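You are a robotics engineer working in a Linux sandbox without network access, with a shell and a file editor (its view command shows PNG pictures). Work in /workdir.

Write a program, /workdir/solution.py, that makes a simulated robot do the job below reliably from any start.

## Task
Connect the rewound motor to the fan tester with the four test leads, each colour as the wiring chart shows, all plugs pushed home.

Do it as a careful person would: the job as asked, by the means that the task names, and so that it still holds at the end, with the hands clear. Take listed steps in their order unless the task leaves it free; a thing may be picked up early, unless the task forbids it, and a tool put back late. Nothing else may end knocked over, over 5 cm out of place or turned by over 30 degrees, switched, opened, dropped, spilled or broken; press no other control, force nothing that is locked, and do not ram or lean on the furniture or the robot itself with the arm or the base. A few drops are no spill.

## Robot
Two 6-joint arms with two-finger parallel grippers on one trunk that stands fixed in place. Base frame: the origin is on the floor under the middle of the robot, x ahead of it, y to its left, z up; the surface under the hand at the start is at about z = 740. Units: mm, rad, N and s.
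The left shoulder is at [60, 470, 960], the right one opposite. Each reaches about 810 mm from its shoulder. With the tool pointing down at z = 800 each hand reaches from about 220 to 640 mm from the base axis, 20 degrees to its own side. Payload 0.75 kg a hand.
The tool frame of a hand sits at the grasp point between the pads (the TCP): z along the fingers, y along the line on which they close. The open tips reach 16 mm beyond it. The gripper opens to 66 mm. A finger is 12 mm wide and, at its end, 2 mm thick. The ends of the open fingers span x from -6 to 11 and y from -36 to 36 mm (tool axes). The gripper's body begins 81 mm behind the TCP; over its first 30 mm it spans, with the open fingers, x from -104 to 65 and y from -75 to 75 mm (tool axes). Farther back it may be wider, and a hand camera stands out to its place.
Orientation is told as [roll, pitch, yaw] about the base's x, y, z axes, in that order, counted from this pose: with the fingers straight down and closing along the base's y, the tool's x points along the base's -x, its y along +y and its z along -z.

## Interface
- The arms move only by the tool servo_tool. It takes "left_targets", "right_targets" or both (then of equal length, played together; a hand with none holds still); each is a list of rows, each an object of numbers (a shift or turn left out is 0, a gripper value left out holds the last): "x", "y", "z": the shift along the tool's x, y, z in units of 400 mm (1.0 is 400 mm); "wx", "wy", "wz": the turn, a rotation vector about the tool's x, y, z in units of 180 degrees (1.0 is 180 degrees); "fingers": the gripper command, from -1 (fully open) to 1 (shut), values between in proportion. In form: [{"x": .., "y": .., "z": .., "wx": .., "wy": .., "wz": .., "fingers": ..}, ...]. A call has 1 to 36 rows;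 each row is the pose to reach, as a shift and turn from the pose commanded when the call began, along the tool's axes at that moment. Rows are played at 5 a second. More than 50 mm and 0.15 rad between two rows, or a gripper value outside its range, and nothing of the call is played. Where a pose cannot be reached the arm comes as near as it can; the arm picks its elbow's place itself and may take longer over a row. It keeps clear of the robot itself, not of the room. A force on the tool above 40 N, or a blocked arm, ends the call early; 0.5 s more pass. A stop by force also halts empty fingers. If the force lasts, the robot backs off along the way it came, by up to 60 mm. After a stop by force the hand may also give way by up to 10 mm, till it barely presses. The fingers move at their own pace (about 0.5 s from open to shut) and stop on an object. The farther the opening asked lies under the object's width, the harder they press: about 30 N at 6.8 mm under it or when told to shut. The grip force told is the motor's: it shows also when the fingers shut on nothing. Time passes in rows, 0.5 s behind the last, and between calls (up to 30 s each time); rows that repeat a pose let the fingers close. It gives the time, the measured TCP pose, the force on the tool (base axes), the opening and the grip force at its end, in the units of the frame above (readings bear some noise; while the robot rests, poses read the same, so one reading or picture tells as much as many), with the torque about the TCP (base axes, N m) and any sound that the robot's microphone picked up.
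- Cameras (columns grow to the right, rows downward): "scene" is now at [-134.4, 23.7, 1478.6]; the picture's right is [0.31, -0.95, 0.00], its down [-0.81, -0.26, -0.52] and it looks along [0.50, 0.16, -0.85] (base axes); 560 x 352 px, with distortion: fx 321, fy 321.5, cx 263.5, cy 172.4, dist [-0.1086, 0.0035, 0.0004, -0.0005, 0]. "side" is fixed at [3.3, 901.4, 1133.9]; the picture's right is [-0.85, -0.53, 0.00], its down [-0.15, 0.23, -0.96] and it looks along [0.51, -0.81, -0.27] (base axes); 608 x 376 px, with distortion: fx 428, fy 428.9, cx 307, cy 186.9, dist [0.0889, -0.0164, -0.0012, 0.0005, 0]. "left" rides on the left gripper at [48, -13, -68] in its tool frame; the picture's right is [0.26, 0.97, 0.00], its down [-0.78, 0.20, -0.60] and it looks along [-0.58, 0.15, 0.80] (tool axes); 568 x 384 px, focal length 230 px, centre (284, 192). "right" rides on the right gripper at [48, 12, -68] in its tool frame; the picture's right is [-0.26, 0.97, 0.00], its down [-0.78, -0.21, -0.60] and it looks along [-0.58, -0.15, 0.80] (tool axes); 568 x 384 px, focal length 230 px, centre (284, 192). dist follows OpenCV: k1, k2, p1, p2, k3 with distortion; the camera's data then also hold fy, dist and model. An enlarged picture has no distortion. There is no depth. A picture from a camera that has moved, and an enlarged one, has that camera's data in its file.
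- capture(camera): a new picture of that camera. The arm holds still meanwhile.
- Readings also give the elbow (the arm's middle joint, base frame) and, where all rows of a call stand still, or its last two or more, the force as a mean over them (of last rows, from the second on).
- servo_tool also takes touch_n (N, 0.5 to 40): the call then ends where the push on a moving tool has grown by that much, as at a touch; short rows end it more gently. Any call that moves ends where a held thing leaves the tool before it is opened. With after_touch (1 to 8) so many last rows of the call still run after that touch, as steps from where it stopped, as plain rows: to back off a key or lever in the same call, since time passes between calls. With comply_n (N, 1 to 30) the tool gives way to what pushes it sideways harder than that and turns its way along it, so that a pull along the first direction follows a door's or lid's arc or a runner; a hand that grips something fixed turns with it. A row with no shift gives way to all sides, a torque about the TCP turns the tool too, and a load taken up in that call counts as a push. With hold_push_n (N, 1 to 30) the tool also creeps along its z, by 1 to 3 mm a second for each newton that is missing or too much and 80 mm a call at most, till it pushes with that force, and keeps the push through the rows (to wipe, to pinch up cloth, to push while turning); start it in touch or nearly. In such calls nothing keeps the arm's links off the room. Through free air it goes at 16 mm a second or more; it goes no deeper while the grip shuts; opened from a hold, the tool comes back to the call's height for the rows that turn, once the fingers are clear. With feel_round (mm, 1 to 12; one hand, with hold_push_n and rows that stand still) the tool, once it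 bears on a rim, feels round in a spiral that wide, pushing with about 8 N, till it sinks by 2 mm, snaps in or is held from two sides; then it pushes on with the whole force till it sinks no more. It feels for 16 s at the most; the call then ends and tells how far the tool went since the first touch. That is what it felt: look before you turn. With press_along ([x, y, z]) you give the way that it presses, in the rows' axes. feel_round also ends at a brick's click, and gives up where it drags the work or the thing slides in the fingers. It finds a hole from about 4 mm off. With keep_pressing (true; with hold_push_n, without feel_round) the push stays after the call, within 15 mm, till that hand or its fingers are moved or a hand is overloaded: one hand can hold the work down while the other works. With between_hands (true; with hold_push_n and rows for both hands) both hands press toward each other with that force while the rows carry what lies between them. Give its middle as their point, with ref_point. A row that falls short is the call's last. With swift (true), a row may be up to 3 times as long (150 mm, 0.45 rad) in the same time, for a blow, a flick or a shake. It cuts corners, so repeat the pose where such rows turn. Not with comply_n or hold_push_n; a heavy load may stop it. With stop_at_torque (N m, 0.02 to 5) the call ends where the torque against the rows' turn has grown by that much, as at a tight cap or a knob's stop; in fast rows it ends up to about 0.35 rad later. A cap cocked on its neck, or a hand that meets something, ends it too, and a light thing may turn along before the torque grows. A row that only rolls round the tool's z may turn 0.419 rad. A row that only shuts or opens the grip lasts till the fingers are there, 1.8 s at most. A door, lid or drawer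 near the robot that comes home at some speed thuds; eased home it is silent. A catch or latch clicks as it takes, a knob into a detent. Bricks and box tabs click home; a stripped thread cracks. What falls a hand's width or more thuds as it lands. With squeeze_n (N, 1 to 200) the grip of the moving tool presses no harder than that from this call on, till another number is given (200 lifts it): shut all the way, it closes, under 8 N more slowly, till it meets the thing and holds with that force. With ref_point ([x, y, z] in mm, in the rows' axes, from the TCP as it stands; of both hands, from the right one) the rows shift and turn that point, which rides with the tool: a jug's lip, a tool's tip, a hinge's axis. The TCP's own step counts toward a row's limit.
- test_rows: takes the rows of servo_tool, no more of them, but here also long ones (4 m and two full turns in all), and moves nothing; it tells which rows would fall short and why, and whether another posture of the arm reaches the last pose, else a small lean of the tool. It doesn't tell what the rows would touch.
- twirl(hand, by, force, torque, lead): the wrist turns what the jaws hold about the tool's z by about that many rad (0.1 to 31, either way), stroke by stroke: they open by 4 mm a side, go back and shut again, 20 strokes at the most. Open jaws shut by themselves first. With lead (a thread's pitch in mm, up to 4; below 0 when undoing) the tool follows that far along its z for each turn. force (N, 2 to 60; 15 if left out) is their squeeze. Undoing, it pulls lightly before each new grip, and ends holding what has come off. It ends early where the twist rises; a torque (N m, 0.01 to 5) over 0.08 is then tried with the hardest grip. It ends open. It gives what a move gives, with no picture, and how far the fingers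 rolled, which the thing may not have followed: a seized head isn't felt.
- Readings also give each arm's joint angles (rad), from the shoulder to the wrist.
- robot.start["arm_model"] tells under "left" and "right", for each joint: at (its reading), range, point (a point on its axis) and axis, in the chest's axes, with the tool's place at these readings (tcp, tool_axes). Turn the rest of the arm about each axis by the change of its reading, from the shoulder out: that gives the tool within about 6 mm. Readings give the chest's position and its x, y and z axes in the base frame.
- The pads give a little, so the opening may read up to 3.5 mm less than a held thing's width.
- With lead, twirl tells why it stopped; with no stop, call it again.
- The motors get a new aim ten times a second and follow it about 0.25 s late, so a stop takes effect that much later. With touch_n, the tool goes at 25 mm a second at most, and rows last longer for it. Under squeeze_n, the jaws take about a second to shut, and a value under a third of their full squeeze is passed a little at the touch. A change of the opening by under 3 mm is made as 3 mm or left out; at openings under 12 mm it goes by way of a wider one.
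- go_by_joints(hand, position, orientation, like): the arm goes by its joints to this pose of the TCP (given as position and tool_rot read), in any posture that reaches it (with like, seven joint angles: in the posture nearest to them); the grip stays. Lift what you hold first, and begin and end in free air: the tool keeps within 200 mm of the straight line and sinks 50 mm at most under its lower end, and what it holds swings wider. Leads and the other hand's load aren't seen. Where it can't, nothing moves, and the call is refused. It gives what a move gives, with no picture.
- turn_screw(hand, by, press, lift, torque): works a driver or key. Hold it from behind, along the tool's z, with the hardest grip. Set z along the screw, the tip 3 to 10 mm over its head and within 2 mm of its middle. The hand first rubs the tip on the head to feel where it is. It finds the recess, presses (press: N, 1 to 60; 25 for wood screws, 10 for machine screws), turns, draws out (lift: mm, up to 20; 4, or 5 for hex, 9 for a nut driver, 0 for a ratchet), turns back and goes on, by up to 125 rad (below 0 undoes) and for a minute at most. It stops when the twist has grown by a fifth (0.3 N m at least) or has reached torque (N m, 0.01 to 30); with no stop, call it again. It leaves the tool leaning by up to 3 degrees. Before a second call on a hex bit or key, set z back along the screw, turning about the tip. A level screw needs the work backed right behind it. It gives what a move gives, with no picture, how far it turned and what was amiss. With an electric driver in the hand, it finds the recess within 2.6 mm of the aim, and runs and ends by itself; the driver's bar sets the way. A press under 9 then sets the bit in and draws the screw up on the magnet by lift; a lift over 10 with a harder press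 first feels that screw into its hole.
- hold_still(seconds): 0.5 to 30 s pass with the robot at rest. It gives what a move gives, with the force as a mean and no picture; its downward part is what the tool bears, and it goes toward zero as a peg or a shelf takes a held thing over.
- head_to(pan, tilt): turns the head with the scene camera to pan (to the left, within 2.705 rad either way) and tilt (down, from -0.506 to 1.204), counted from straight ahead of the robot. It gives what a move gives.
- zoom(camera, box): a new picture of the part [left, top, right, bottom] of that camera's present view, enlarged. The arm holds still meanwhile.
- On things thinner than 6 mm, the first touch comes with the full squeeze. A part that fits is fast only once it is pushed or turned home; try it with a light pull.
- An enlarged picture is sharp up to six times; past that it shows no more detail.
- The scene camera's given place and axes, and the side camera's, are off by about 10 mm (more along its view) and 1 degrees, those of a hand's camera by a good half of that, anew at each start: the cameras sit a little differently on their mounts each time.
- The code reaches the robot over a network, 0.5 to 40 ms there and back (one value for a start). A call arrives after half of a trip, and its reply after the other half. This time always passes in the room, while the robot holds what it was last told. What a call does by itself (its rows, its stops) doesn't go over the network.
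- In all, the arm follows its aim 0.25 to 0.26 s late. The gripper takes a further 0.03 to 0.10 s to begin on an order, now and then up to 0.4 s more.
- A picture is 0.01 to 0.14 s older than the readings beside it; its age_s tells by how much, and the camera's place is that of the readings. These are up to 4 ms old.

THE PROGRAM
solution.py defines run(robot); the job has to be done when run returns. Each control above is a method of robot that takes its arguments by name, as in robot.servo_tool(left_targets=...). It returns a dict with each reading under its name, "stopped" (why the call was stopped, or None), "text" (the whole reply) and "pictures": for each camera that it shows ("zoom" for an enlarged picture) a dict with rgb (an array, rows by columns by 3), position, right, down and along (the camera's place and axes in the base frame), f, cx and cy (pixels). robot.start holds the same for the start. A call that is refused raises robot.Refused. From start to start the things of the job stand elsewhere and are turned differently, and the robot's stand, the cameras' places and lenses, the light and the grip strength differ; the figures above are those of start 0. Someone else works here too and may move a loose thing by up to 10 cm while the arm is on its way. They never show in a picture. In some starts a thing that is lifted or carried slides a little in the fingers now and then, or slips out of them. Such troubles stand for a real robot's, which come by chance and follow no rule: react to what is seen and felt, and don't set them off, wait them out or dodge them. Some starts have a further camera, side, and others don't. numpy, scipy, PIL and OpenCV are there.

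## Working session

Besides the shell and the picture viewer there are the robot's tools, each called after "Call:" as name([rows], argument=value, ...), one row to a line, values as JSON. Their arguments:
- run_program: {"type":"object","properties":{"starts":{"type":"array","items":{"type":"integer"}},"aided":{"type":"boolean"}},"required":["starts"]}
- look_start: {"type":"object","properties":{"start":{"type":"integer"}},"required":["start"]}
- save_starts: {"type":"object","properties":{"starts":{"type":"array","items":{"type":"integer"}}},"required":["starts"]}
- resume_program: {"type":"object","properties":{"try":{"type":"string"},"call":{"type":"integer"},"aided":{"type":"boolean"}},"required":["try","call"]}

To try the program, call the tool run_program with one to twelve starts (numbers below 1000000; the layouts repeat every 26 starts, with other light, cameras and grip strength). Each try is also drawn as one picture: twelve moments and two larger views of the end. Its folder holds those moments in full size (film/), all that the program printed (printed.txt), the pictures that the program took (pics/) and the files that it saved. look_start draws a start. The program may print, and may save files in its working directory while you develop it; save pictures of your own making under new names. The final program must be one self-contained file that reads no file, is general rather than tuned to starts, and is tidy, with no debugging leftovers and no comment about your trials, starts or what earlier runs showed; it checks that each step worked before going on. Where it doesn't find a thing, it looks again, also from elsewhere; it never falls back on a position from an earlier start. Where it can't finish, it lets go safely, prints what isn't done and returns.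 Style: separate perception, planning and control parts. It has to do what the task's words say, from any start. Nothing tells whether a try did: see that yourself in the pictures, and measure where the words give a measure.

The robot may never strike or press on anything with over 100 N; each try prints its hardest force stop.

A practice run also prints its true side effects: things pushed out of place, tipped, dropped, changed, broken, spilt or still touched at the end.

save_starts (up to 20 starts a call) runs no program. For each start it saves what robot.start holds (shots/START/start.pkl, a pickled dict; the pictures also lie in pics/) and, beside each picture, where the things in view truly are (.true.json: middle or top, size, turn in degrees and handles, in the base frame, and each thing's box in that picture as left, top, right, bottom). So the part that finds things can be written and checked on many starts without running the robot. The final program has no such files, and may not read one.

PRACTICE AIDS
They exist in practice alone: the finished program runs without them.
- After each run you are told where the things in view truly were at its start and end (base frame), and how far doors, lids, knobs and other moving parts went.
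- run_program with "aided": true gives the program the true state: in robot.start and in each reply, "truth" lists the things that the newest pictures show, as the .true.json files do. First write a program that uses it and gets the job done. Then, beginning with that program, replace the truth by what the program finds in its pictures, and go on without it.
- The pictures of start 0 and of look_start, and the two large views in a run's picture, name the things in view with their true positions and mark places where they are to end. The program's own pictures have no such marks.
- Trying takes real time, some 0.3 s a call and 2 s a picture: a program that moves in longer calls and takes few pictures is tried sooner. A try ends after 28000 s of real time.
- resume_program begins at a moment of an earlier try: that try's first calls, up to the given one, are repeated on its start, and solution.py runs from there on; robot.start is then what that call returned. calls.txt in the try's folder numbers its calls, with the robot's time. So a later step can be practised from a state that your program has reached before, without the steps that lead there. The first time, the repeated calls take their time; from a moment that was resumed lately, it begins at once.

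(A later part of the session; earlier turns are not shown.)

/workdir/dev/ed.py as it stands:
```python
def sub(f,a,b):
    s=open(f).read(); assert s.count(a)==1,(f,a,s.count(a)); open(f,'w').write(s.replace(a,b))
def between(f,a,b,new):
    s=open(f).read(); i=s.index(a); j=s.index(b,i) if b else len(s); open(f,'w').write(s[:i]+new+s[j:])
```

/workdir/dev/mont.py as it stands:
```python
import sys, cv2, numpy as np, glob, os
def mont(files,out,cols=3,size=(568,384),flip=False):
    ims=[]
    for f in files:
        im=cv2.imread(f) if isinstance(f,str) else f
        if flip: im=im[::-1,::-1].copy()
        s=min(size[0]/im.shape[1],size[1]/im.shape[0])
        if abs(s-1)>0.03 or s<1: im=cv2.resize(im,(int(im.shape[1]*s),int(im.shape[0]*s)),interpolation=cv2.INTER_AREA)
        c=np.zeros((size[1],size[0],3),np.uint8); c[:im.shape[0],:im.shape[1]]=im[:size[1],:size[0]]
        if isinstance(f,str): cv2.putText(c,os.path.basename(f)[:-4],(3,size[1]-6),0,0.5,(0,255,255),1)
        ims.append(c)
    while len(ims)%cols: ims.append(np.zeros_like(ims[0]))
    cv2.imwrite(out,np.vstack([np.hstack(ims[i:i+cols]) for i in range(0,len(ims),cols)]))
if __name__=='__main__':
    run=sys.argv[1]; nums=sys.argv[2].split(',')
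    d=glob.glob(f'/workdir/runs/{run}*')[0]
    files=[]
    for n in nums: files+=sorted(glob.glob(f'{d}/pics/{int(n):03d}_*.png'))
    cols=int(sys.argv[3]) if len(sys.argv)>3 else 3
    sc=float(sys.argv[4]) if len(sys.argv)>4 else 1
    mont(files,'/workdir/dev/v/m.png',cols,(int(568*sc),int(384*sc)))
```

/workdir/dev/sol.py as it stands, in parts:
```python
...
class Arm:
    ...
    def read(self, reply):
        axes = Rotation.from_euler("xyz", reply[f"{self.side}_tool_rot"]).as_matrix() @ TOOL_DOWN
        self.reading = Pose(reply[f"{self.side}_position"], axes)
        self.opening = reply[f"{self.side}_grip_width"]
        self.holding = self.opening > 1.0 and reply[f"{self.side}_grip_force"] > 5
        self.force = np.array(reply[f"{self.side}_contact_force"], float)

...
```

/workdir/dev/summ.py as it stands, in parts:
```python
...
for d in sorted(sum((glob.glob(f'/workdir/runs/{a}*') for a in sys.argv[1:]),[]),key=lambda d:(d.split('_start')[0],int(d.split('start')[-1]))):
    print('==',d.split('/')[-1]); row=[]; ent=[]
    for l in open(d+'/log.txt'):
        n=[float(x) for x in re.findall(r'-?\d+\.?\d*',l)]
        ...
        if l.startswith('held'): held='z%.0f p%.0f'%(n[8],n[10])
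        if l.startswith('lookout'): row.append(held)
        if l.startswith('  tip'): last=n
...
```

```bash
cd /workdir/dev; python3 - <<'E'
from ed import *
s=open('summ.py').read()
s=s.replace("row=[]; ent=[]\n","row=[]; ent=[]; held=''\n",1)
s=s.replace("if l.startswith('lookout'): row.append(held)","if l.startswith('lookout') and held: row.append(held); held=''")
open('summ.py','w').write(s)
E
python3 summ.py 050 | cut -c1-260; ls ../runs | tail -12
```

```text
== 050_start1
  blu/m l t15 r-10 s0 @36 a(1 1 -0) sw12 w12 i-10/12 z1 p-5 e8(0.3 0.7)>(6.9 -0.4 0.1) SNAP F6 L404 d15
  blu/t r t25 r20 s15 @97 a(-2 1 2) sw16 w12 i0/12 z-0 p5 e3(0.6 0.1)>(7.1 -0.4 -0.1) SNAP F9 L456 d18
  red/m l t20 r-5 s0 @153 a(2 3 3) sw12 w12 i5/12 z-2 p0 e4(0.6 0.3)>(7.2 0.2 -0.6) SNAP F5 L314 d16
  red/t r t25 r10 s0 @200 a(-2 0 2) sw12 w12 i0/12 z-0 p5 e9(-0.2 0.6)>(6.5 -0.1 -0.0) SNAP F6 L366 d17
  bla/t l t25 r5 s0 @258 a(1 2 1) sw12 w12 i-10/12 z0 p4 e6(0.9 -0.1)>(7.3 -0.5 -0.3) SNAP F6 L435 d16
  yel/m l t15 r0 s0 @313 a(1 2 1) sw16 w12 i-25/4 z1 p-4 e4(-0.4 -0.5)>(7.3 -1.4 -0.5) SNAP F5 L449 d13
  yel/t r t25 r-10 s0 @364 a(-2 -2 -1) sw12 w12 i0/12 z0 p6 e4(-0.5 -0.5)>(6.4 -0.1 -0.1) SNAP F8 L411 d17
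  bla/m l t20 r0 s0 @421 a(1 1 1) sw16 w12 i0/12 z1 p1 e2(0.2 0.5)>(4.8 -0.4 -0.8) SNAP F8 L357 d17 <<All eight plugs are home, as the wiring chart shows.>>
== 050_start2
  blu/t r t-30 r0 s0 TOW28 @34 a(-2 2 6) a(-5 1 1) a(-1 2 1) sw2 w2 lay aside ([390.  -90.  746.5] -86.74)
  blu/m l t20 r-15 s-15 @88 a(-0 0 1) sw12 w12 i5/12 z-0 p1 e2(0.3 -0.1)>(7.6 0.7 0.2) SNAP F7 L251 d17
  blu/t r t30 r10 s15 @141 a(-3 1 5) a(-2 0 3) sw12 w12 i5/12 z-3 p11 e3(-0.2 -0.6)>(1.2 1.2 0.4) e3(-0.7 0.5)>(4.3 0.6 0.1) SNAP F9 L458 d14
  bla/t l t25 r0 s0 @226 a(3 3 1) sw12 w12 i-10/12 z0 p4 e8(-0.1 -0.1)>(8.9 0.3 -0.4) SNAP F5 L442 d17
  bla/m l t20 r0 s0 @283 a(-1 -2 1) sw13 w12 i5/12 z0 p1 e2(0.2 -0.9)>(1.7 0.2 -1.3) e5(-0.4 0.6)>(7.9 1.3 -0.1) SNAP F5 L206 d15
  red/t r t25 r0 s0 @345 a(-3 1 2) sw13 w12 i0/12 z-0 p7 e3(-0.1 -0.8)>(7.5 0.0 1.1) SNAP F6 L368 d16
  red/m l t20 r0 s0 @397 a(-3 -0 1) sw12 w12 i0/12 z0 p1 e1(-0.5 0.3)>(8.3 0.6 -0.1) SNAP F5 L161 d17
  yel/m l t20 r10 s15 @443 a(-2 1 1) sw12 w12 i0/12 z-1 p1 e5(0.2 -0.0)>(8.6 0.1 -0.1) SNAP F5 L297 d17
  yel/t r t25 r0 s0 @494 a(-3 1 2) sw12 w12 i0/12 z-0 p7 lay aside ([370.  -70.  746.5] 1.35) <<Setback: the tester's sockets are out of sight.>>
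  yel/t r t25 r0 s0 @534 a(1 3 2) sw12 w12 i0/12 z0 p6 lay aside ([350.  -30.  746.5] 1.69) <<Setback: the tester's sockets are out of sight.>>
  yel/t r t25 r0 s0 @571 a(3 1 1) sw12 w12 i5/12 z0 p6 lay aside ([370.  -70.  746.5] 1.68) <<Setback: the tester's sockets are out of sight.>>
  yel/t r t30 r0 s0 @608 a(1 2 2) sw12 w12 i5/12 z0 p11 lay aside ([350.  -30.  746.5] 1.46) <<Setback: the tester's sockets are out of sight.>>
  yel/t r t30 r0 s0 @648 a(0 2 2) sw13 w12 i5/12 z-0 p11 lay aside ([370.  -70.  746.5] 1.45) <<Setback: the tester's sockets are out of sight.>>
  yel/t r t15 r0 s0 TOW0 @687 a(-3 -0 2) sw12 w12 lay aside ([350.  -30.  746.5] 2.13)
  yel/t r t15 r0 s0 TOW0 @715 a(1 1 2) sw12 w12 lay aside ([370.  -70.  746.5] 3.41)
  yel/t r t20 r0 s0 @746 a(3 3 1) sw12 w12 i0/12 z0 p0 e2(-0.7 -0.5)>(6.0 -0.4 0.4) SNAP F8 L412 d15 <<All eight plugs are home, as the wiring chart shows.>>
== 050_start3
  bla/t r t15 r-35 s165 TOW28 @35 a(-2 2 12) a(4 -5 6) a(-5 4 16) <<Setback: the fingers did not get astride the black plug.>>
  bla/t r t35 r15 s30 @76 a(-2 0 2) sw13 w12 lay aside ([430.   30.  746.5] 0.00) <<Setback: the black plug is held by too little of it.>>
  blu/m l t20 r-20 s-15 @111 a(-2 -1 1) sw15 w15 i0/12 z-1 p1 e2(-0.1 0.1)>(7.9 0.3 -0.1) SNAP F5 L378 d18
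  blu/t r t30 r10 s15 @159 a(-0 1 1) sw12 w12 i10/7 z-1 p11 e2(0.6 -0.0)>(8.3 -0.2 0.2) SNAP F5 L501 d12
  bla/t l t35 r0 s0 @211 a(-0 0 -2) sw12 w12 i-10/12 z4 p14 e4(0.9 0.0)>(7.1 -0.3 0.6) SNAP F6 L394 d17
  red/t r t25 r0 s0 @267 a(-0 2 3) sw12 w12 i5/12 z-0 p4 e9(0.1 0.1)>(6.4 0.1 -0.3) SNAP F6 L412 d10
  red/m l t20 r0 s0 @325 a(-6 -1 5) a(-5 -1 4) sw13 w12 i5/12 z-0 p0 e2(0.0 -0.4)>(8.6 -0.2 -0.1) SNAP F6 L285 d20
  yel/m l t20 r0 s0 @385 a(-2 -1 3) sw13 w12 i-5/12 z0 p2 e5(-0.3 0.4)>(7.9 -0.0 0.3) SNAP F5 L425 d18
  yel/t r t30 r0 s0 @438 a(-2 2 2) sw12 w12 i5/12 z-2 p9 e5(-0.4 -0.3)>(7.6 -0.7 -0.6) SNAP F7 L458 d12
  bla/m l t20 r0 s0 @494 a(-1 2 2) sw12 w12 i0/12 z0 p2 e4(0.1 -0.2)>(7.2 -0.1 0.0) SNAP F6 L329 d18 <<All eight plugs are home, as the wiring chart shows.>>
== 050_start4
  blu/m l t20 r-15 s-15 @35 a(-0 -4 0) sw12 w12 i0/12 z-1 p2 e5(0.4 -0.3)>(8.5 0.1 0.3) SNAP F5 L306 d11
  blu/t r t15 r-15 s180 TOW0 @89 a(-4 1 -1) sw12 w12 lay aside ([370.   50.  746.5] -65.68)
  bla/m l t20 r0 s0 @121 a(-0 -5 3) sw12 w12 i5/12 z-0 p-1 e2(-0.1 -0.6)>(7.6 -0.0 0.6) SNAP F5 L259 d11
  red/m l t20 r-5 s0 @168 a(-1 -7 4) a(-1 -3 1) sw12 w12 i-10/12 z-0 p1 e2(-0.5 -0.6)>(7.0 -0.7 0.2) NO F5 L213 d18 NO F5 L200 d21
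  RESEAT red motor call 234 z-1 p0 NO F7 L171 d19 <<Setback: the red plug still stands proud of the motor.>>
  RESEAT red motor call 265 z3 p-1 <<Setback: the red plug does not sit well in the fingers.>>
  RESEAT red motor call 286 z3 p-0 <<Setback: the red plug does not sit well in the fingers.>>
  red/t r t25 r5 s15 @310 a(-1 -2 1) sw12 w12 i20/12 z0 p6 e2(0.3 0.1)>(7.9 0.4 0.2) SNAP F5 L491 d10
  bla/t l t35 r0 s15 @364 a(-2 3 3) sw12 w12 i5/12 z-1 p18 e9(0.5 -0.4)>(8.4 1.0 0.8) NO F7 L313 d18 SNAP F6 L304 d10
  yel/m l t20 r0 s0 @435 a(-0 -4 3) sw12 w12 i0/12 z-0 p1 e2(-0.1 -0.4)>(8.0 0.0 -0.1) SNAP F5 L285 d12
  blu/t l t30 r10 s30 @484 a(-2 -0 7) a(-2 0 9) a(-2 0 7) <<Setback: the fingers did not get astride the blue plug.>>
  blu/t l t25 r0 s30 @524 ROLLED -15.27 4.44 -10.00 a(-3 1 3) sw12 w12 i-5/12 z-1 p16 lay aside ([390.   30.  746.5] -6.66) <<Setback: the blue plug's pin did not find its hole.>>
  blu/t l t30 r0 s0 @606 <<Setback: the blue plug is not where it was seen.>>
  blu/t l t25 r0 s0 @617 ROLLED 27.50 3.64 10.00 a(-3 4 -1) sw12 w12 i0/12 z-1 p19 e3(0.7 0.3)>(8.9 1.5 1.3) NO F7 L377 d17 SNAP F7 L367 d20
  yel/t l t35 r0 s0 @683 <<Setback: the yellow plug is not where it was seen.>>
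  yel/t l t30 r0 s0 @694 a(-2 4 2) sw12 w12 i-10/12 z-2 p11 e3(0.2 -0.0)>(9.6 0.3 0.8) SNAP F5 L416 d12
  RESEAT red motor call 744 z-2 p12 <<Setback: the red plug does not sit well in the fingers.>>
  RESEAT red motor call 766 z4 p1 <<Setback: the red plug does not sit well in the fingers.>> <<Not done: the red lead is not plugged into the motor.>>
== 050_start5
  blu/t r t30 r20 s15 @35 a(-2 -1 2) sw16 w12 i0/12 z-2 p10 e5(-0.2 -0.7)>(8.6 0.4 0.0) SNAP F6 L381 d17
  blu/m l t20 r0 s0 @88 a(-3 -3 2) sw12 w12 i-5/12 z1 p-1 e1(-0.1 -0.4)>(7.1 -0.6 0.5) SNAP F6 L333 d12
  red/t r t25 r0 s0 @138 a(-2 -1 1) sw13 w12 i0/12 z-0 p5 e2(-0.5 -0.3)>(6.0 0.0 -0.1) SNAP F8 L295 d17
  red/m l t20 r-5 s0 @192 a(2 -2 -1) sw12 w12 i0/12 z1 p-1 e1(0.7 -0.5)>(6.3 -0.8 -0.1) SNAP F7 L244 d12
  bla/t r t30 r0 s0 @243 a(-7 1 5) a(-7 0 4) a(-13 -0 5) <<Setback: the fingers did not get astride the black plug.>>
  bla/t r t25 r0 s0 @283 a(-2 -1 2) sw12 w12 i0/12 z-0 p5 e6(0.1 -0.3)>(8.4 0.2 -0.0) SNAP F6 L428 d17
  yel/m l t20 r0 s0 @335 a(-3 -2 2) sw12 w12 i-5/12 z1 p-1 e3(-0.3 -0.4)>(6.3 -0.6 -0.3) SNAP F7 L376 d12
  bla/m l t20 r0 s0 @391 a(0 -3 1) sw12 w12 i0/12 z1 p-1 e2(0.7 -0.6)>(6.7 -0.6 -0.0) SNAP F6 L288 d12
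  yel/t r t25 r0 s0 @442 a(-3 -1 1) sw12 w12 i0/12 z-0 p4 e2(-0.2 -0.6)>(8.5 0.0 -0.6) SNAP F6 L335 d17 <<All eight plugs are home, as the wiring chart shows.>>
== 050_start7
  blu/m l t20 r-10 s0 @36 a(4 1 -0) sw12 w12 i0/12 z1 p1 e3(0.0 -0.7)>(7.2 -0.1 0.1) SNAP F7 L375 d15
  bla/t r t30 r0 s0 @89 a(0 0 1) sw13 w12 i5/12 z1 p10 e7(-0.5 -0.0)>(7.0 0.2 -0.4) SNAP F8 L499 d14
  blu/t r t25 r5 s15 @150 a(2 -0 0) sw13 w12 i0/12 z1 p5 e6(0.4 0.0)>(4.3 0.8 1.3) SNAP F9 L450 d14
  red/m l t20 r-5 s0 @209 a(2 1 0) sw13 w12 i5/12 z0 p0 e1(-0.4 0.5)>(1.2 -1.5 0.2) e3(-0.4 -0.3)>(6.9 0.3 -1.3) SNAP F7 L283 d17
  red/t r t25 r5 s0 @274
  red/t r t25 r5 s0 @278 a(-0 0 1) sw13 w12 i0/12 z0 p5 e3(-0.4 0.4)>(7.5 0.6 -0.6) NO F8 L359 d19 SNAP F5 L350 d15
  yel/m l t20 r0 s0 @337 a(-4 -4 4) sw13 w12 i-5/12 z0 p-0 e2(0.6 0.3)>(8.3 0.1 -0.8) SNAP F6 L421 d16
  bla/m l t15 r20 s15 @389 a(0 -0 -0) sw12 w12 i0/12 z-0 p-4 e6(0.4 -0.2)>(5.6 0.2 -0.7) SNAP F6 L328 d15
  yel/t r t25 r-20 s-15 @455 a(3 0 1) sw12 w12 i0/12 z-0 p4 e4(0.5 0.5)>(6.2 0.8 -0.5) SNAP F6 L379 d12 <<All eight plugs are home, as the wiring chart shows.>>
== 050_start15
  blu/t r t35 r20 s30 @37 a(-2 -1 3) sw17 w12 i10/12 z-2 p16 e5(-0.0 0.2)>(7.1 0.1 0.8) SNAP F8 L484 d16
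  red/t r t25 r5 s15 @94 a(-3 -3 2) sw12 w12 i0/12 z-1 p7 e4(-0.1 -0.0)>(8.4 -0.3 0.1) SNAP F6 L395 d16
  bla/t l t35 r5 s0 @146 a(0 3 2) sw12 w12 i-5/12 z-1 p16 e5(0.8 -0.4)>(7.5 0.7 0.6) NO F8 L411 d17 SNAP F4 L410 d10
  blu/m l t20 r-5 s-15 @211 a(-1 -5 -0) sw12 w12 i0/12 z0 p1 e1(-0.2 0.1)>(9.0 0.8 -0.5) SNAP F6 L275 d16
  red/m l t20 r0 s0 @261 a(0 -4 3) sw12 w12 i5/12 z0 p-0 e3(-0.9 0.4)>(8.0 0.9 -0.6) SNAP F5 L183 d12
  yel/m l t20 r0 s0 @308 a(0 -4 2) sw12 w12 i0/12 z0 p0 e4(0.3 0.2)>(6.7 0.7 -0.4) SNAP F8 L321 d12
  yel/t r t25 r-5 s0 @364 a(-2 -3 1) sw12 w12 i0/12 z-0 p6 e5(0.9 0.2)>(6.7 -0.2 -0.9) SNAP F8 L440 d14
  bla/m l t20 r15 s0 @426 a(2 -3 2) sw15 w12 i0/12 z1 p-0 e2(-0.9 0.2)>(7.4 1.2 -0.7) SNAP F5 L229 d11 <<All eight plugs are home, as the wiring chart shows.>>
== 050_start18
  blu/m l t25 r-20 s-15 @36 a(-2 -2 2) sw13 w12 i0/12 z-1 p6 e4(0.5 -0.7)>(7.1 0.3 0.7) SNAP F5 L391 d13
  blu/t r t25 r20 s30 @85 a(-2 -0 1) sw12 w12 i0/12 z-1 p6 e2(-0.4 -0.5)>(4.0 0.3 -0.2) SNAP F10 L405 d12
  bla/m l t20 r0 s0 @143 a(-0 -2 1) sw13 w12 i0/12 z0 p1 e6(-0.3 -0.8)>(8.3 0.2 -0.2) SNAP F8 L345 d16
  red/m l t20 r-10 s-15 @204 a(-2 -2 1) sw13 w12 i5/12 z-0 p0 e10(-0.2 -0.3)>(9.2 0.3 -0.1) SNAP F7 L298 d17
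  red/t r t25 r0 s0 @267 a(-1 0 1) sw13 w12 i0/12 z0 p5 e2(-0.2 -0.5)>(7.9 0.1 -0.2) SNAP F10 L315 d16
  bla/t r t30 r0 s0 @326 a(-0 0 1) sw12 w12 i5/12 z-0 p10 e4(0.1 0.2)>(8.4 0.3 0.2) SNAP F7 L448 d13
  yel/m l t15 r0 s0 @381 a(-1 -3 1) sw20 w12 i-20/12 z0 p-4 e4(-0.0 -0.3)>(7.9 -0.7 -0.4) SNAP F9 L434 d15
  yel/t r t25 r0 s0 @438 a(-2 -0 1) sw13 w12 i0/12 z-0 p5 e6(0.1 0.5)>(6.3 0.2 -0.1) SNAP F8 L357 d15 <<All eight plugs are home, as the wiring chart shows.>>
049_start0
049_start12
049_start18
049_start3
050_start1
050_start15
050_start18
050_start2
050_start3
050_start4
050_start5
050_start7
```

```bash
cd /workdir/runs/050_start4; awk '/CHOICE red motor/{f=1} /CHOICE red tester/{f=0} f' log.txt | cut -c1-200 | head -190
```

```text
CHOICE red motor 0.00 (left 20.00 -5.00 0.00 0.00 False) call 168
sight ((1.30 [15.5 26.5  0. ] 0.00))
refit [426.7 435.8 748.1] [94.  -2.8 -0.9] 0.99 157
      d036_plug
direction -1.00 6.53 1.00
cover 0.00
refit [419.6 431.2 746.4] [93.   3.3  9.1] 0.81 134
      d037_plug
direction -1.00 7.34 1.00
refit [417.7 429.4 745.2] [92.3  1.3 -9.4] 0.79 140
      d038_plug
  edge [-5.7  1.6 -0.4] [ 0.2 -0.2  0.5]
  edge [-0.6 -0.4 -1.3] [-0.7  0.  -0.2]
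  land 4.50 [2.3 1.2 5. ] 0.10 False
  land 3.00 [ 3.5 -0.6  4.4] -2.10 False
  land 1.50 [ 3.4 -0.7  4.3] 3.70 False
  land 0.00 [ 3.4 -0.8  4.1] 12.60 False
refit [415.2 428.8 744.5] [91.8  2.7 -9.6] 0.72 91
      d039_plug
astride -1.29 -6.68 3.87 [ 5.6 -1.9 16.1]
refit [418.8 427.7 748.3] [92.1 -4.  -0.8] 1.00 152
      d040_plug
  edge [ 2.1 -1.5  8. ] [1.  0.4 0. ]
  edge [ 0.1  0.4 -0.3] [-0.2 -0.1  0. ]
  land 4.50 [ 3.  -0.3  6.1] -0.40 False
  land 3.00 [ 2.3 -0.2  3.1] -1.60 False
  land 1.50 [ 2.  -0.3  2.7] -1.20 False
  land 0.00 [ 0.6 -0.1  1.1] 1.20 False
  land -1.50 [ 0.8 -0.   1. ] 6.60 False
refit [417.2 427.3 747.7] [93.3 -0.   0.3] 0.90 112
      d041_plug
astride -0.54 -2.64 0.86 [ 1.2 -0.4 10.3]
soft width 12.50 [-4.3  0.2 15.8]
width 11.80 [-5.   0.1 16.7]
held [-1.4  0.2  0.5][-0.   1.1 -0. ] abs [ 6.1  0.2 -0.4][-0.   1.1 -0. ] 1.00 47
cover 0.00
track motor 0 0.95 [-0.9 -0.2  0. ][ 0.  0. -0.]
insertion 1.55 (12.00 -10.00)
      d043_high
lookout 0.93 [-6.6 -1.6  1.5][ 0.8  2.5 -0.7] 0.94 147
words 0.99 0.84 0.00
twist [0. 0. 0.][ -0.8   0.9 -10. ]
held [-0.  -0.1  0.1][ 0.  -0.9 -0. ] abs [ 6.1  0.1 -0.2][ 0.   0.1 -0. ] 1.00 49
      d045_near
measure [-3.8  1.3 -4.4][ 1.1  0.1 -0. ] 0.98 109
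  tip [-10.1  -0.4   3.3]
  edge [-0.  -0.8  0.5] [ 0.1 -0.2  0.3]
  edge [ 0.1 -0.2 -0.3] [ 0.1  0.3 -0.1]
held [-0.  0. -0.][ 0.  -0.3 -0. ] abs [ 6.1  0.1 -0.3][ 0.  -0.2 -0.1] 1.00 48
      d048_near
measure [ 0.7  0.8 -0.4][0.4 0.  0.3] 0.97 118
  tip [-5.5 -0.5 -0.6]
  enter -1.00 [-1.3 -0.9 -0.7] [-7.3  2.4  1.8]
  enter 1.50 [ 2.3 -0.7  0.1] [-7.   2.1  1.6]
  enter 3.50 [ 3.9 -0.8  0.2] [-11.1   3.9   4.1]
  enter 5.50 [ 4.7 -0.7  0.2] [-12.    3.7   2.8]
  enter 7.00 [ 7.  -0.7  0.2] [-12.2   3.1   3. ]
entered? [ 7.  -0.7  0.2] [-12.2   3.1   3. ]
  press 4.00 [ 4.7  3.1 -5.1] [-1.8 -0.9 -8.6]
  press 4.51 [14.1 -3.3  5.3] [-0.2 -0.8 -2.6]
  press 5.02 [18.  12.4 -1.4] [-1.9  1.3 -7.2]
PUSH motor 0 left snap 0 F 5.02 lever 212.93 tip [18.  12.4 -1.4]
  slack [23.3  7.5  0.6] [-13.3  10.    8.5]
held [-1.7  0.1 -1.1][ 0.   0.3 -0.1] abs [ 4.4  0.3 -1.4][ 0.1  0.  -0.1] 1.00 55
      d051_near
measure [ 7.4  8.  -1.6][ 1.4 -0.1 -1.1] 0.53 71
  tip [12.7 -0.1 -1.4]
  press 4.00 [12.4  4.1 -5.3] [-4.4  4.3 -7.3]
  press 4.51 [21.2 -1.6  3.4] [-6.1  5.   1.3]
PUSH motor 0 left snap 0 F 4.51 lever 200.48 tip [21.2 -1.6  3.4]
  slack [17.9 -0.1 -2.2] [0.8 2.8 1.7]
track motor 0 0.88 [ 8.2 10.5  0. ][ 0.   0.  -3.7]
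words 0.99 0.82 0.00
inspect red 0.67
track tester 0 0.99 [0. 0. 0.][0. 0. 0.]
track motor 0 0.93 [ 0. -2.  0.][0. 0. 0.]
RESEAT red motor call 234
      d053_high
lookout 0.90 [ 9.4 -2.5 10. ][ 0.8 -2.6  0.1] 0.90 99
words 0.99 0.82 0.00
twist [0. 0. 0.][  0.3   3.4 -10.1]
standing fit [521.8 325.6 791.2] [ 4.9 -0.5 -5. ] 0.99 171
      d054_plug
standing fit [521.2 322.5 791.3] [ 4.3 -1.5 -7.3] 0.88 109
      d055_plug
held [-0.5  0.1  2.8][ 0.  -1.1  0. ] abs [-0.5  0.1  2.8][ 0.  -1.1  0. ] 0.97 57
      d057_near
measure [-1.1 -3.4 -3.1][-0.2 -0.   0.1] 1.00 28
  tip [ 8.3 -0.6  0.9]
  press 4.00 [ 5.3  1.4 -2.3] [-3.7 -0.9 -1.6]
  press 4.51 [11.2 -2.3  5.7] [-3.2  1.6 -2.1]
  press 5.02 [ 8.1  2.3 -1.4] [-2.2 -1.2 -7.8]
  press 5.53 [14.7 -1.8  5.8] [-3.4  2.1 -1.9]
  press 6.04 [12.1  3.7 -2.1] [-5.   0.4  0. ]
  press 6.55 [18.6 -0.7  5.3] [-6.6  2.6 -1.8]
PUSH motor 0 left snap 0 F 6.55 lever 171.44 tip [18.6 -0.7  5.3]
  slack [15.3  1.   2.2] [ 5.2 -3.4 -2.6]
PRINT Setback: the red plug still stands proud of the motor.
track motor 0 0.92 [3.9 0.5 0. ][ 0.   0.  -2.3]
words 0.99 0.83 0.00
inspect red 0.60
track tester 0 0.99 [0. 0. 0.][0. 0. 0.]
track motor 0 0.94 [-0.9 -2.4  0. ][0. 0. 0.]
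RESEAT red motor call 265
      d059_high
lookout 0.91 [ 3.5 -6.8  7.4][-0.4 -0.   0.5] 0.89 85
words 0.99 0.84 0.00
twist [0. 0. 0.][ 0.2  3.4 -9.5]
standing fit [527.2 329.  790.7] [ 2.6 -0.8  6.1] 1.00 172
      d060_plug
standing fit [526.7 325.5 790.7] [ 2.  -1.6  5.4] 1.00 130
      d061_plug
held [-0.8 -0.   3. ][ 0.  -0.3 -0. ] abs [-0.8 -0.   3. ][ 0.  -0.3 -0. ] 0.30 34
PRINT Setback: the red plug does not sit well in the fingers.
track motor 0 0.95 [-0.9 -2.4  0. ][0. 0. 0.]
inspect red 0.53
track tester 0 0.99 [0. 0. 0.][0. 0. 0.]
track motor 0 0.95 [-0.9 -2.4  0. ][0. 0. 0.]
RESEAT red motor call 286
      d063_high
lookout 0.95 [ 1.9 -8.   6.8][-0.2  0.  -0. ] 0.81 72
words 1.00 0.84 0.00
twist [0. 0. 0.][ 0.1  3.4 -9.4]
standing fit [526.7 330.4 790.5] [ 1.1 -1.3 33.1] 1.00 169
      d064_plug
standing fit [527.2 326.8 789.6] [ 0.1 -4.5 32.5] 0.96 113
      d065_plug
held [-3.5  0.1  1.2][-0.   0.5 -0. ] abs [-3.5  0.1  1.2][-0.   0.5 -0. ] 0.25 30
PRINT Setback: the red plug does not sit well in the fingers.
track motor 0 0.95 [-0.9 -2.4  0. ][0. 0. 0.]
inspect red 0.55
track tester 0 0.99 [0. 0. 0.][0. 0. 0.]
track motor 0 0.95 [-0.9 -2.4  0. ][0. 0. 0.]
lying black ((1.25 [ 410. -140.] -86.50) (0.96 [ 612.5 -417. ] 70.00) (0.93 [ 555.5 -426.5] 175.00) (0.92 [ 560.  -382.5] 62.00) (0.83 [ 576.5 -337.5] -158.00))
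lying blue ((1.21 [355.5  49.5] 45.50))
lying yellow ((1.30 [377. 461.] 79.00) (1.30 [320.  -62.5] -93.50))
lying red ((1.27 [ 440.  -110.5] -86.50))
```

View /workdir/runs/050_start4/film.png

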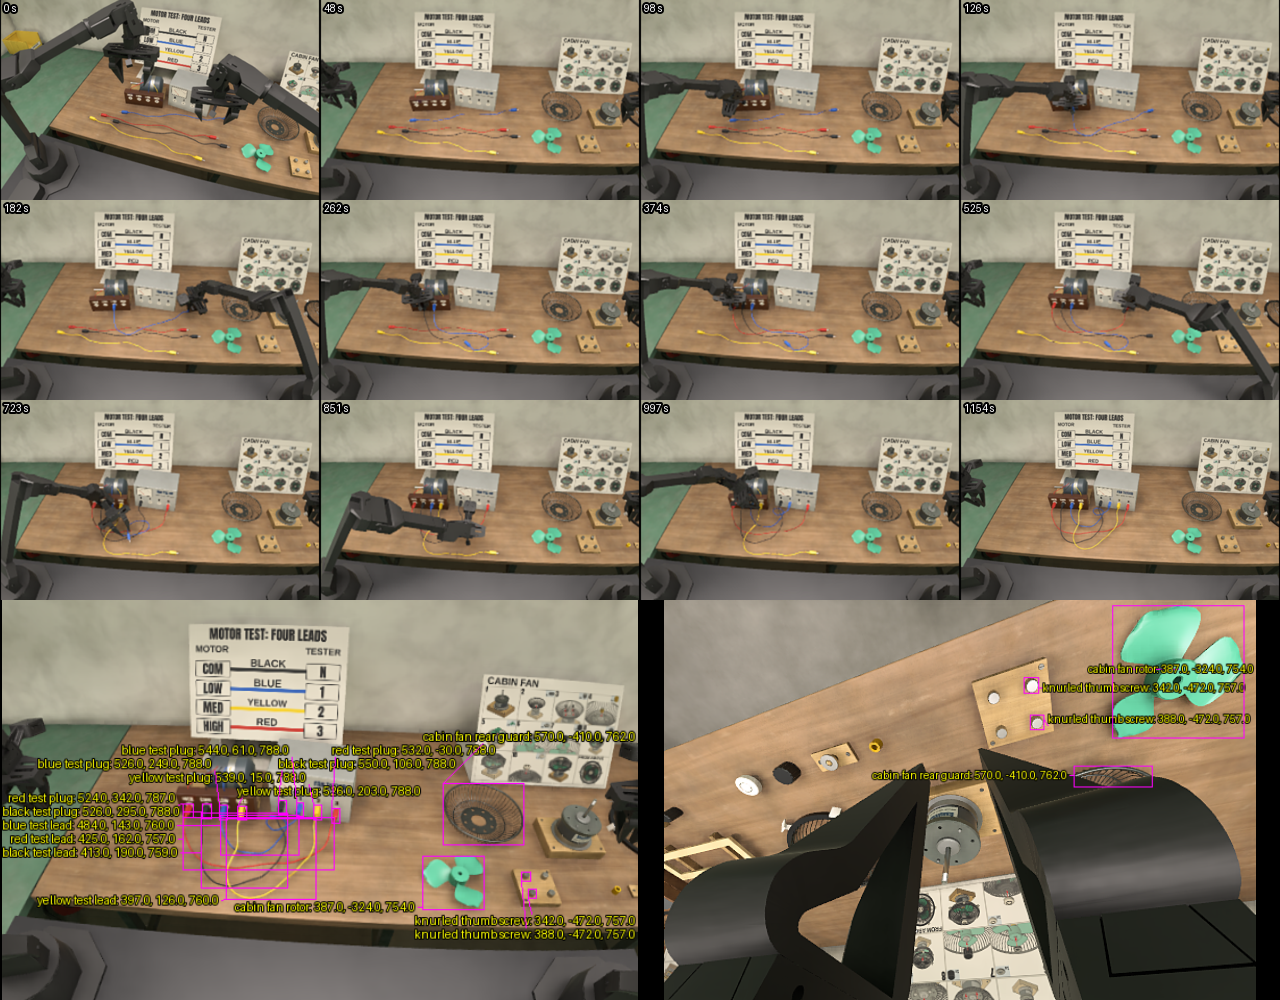

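```bash
cd /workdir/runs/050_start4; ls | grep -E "^d0(4[4-9]|5|6[0-6])"; cd ../../dev; python3 - <<'E'
from mont import mont
import glob
d='/workdir/runs/050_start4/'
f=[glob.glob(d+f'd{n:03d}_*')[0] for n in (47,50,51,54,55,56,60,61,62,64,65,66)]
mont(f,'v/a.png',4,(400,270))
E
```

```text
d044_held.jpg
d045_near.jpg
d046_wide.jpg
d047_held.jpg
d048_near.jpg
d049_wide.jpg
d050_held.jpg
d051_near.jpg
d052_wide.jpg
d053_high.jpg
d054_plug.jpg
d055_plug.jpg
d056_held.jpg
d057_near.jpg
d058_wide.jpg
d059_high.jpg
d060_plug.jpg
d061_plug.jpg
d062_held.jpg
d063_high.jpg
d064_plug.jpg
d065_plug.jpg
d066_held.jpg
```

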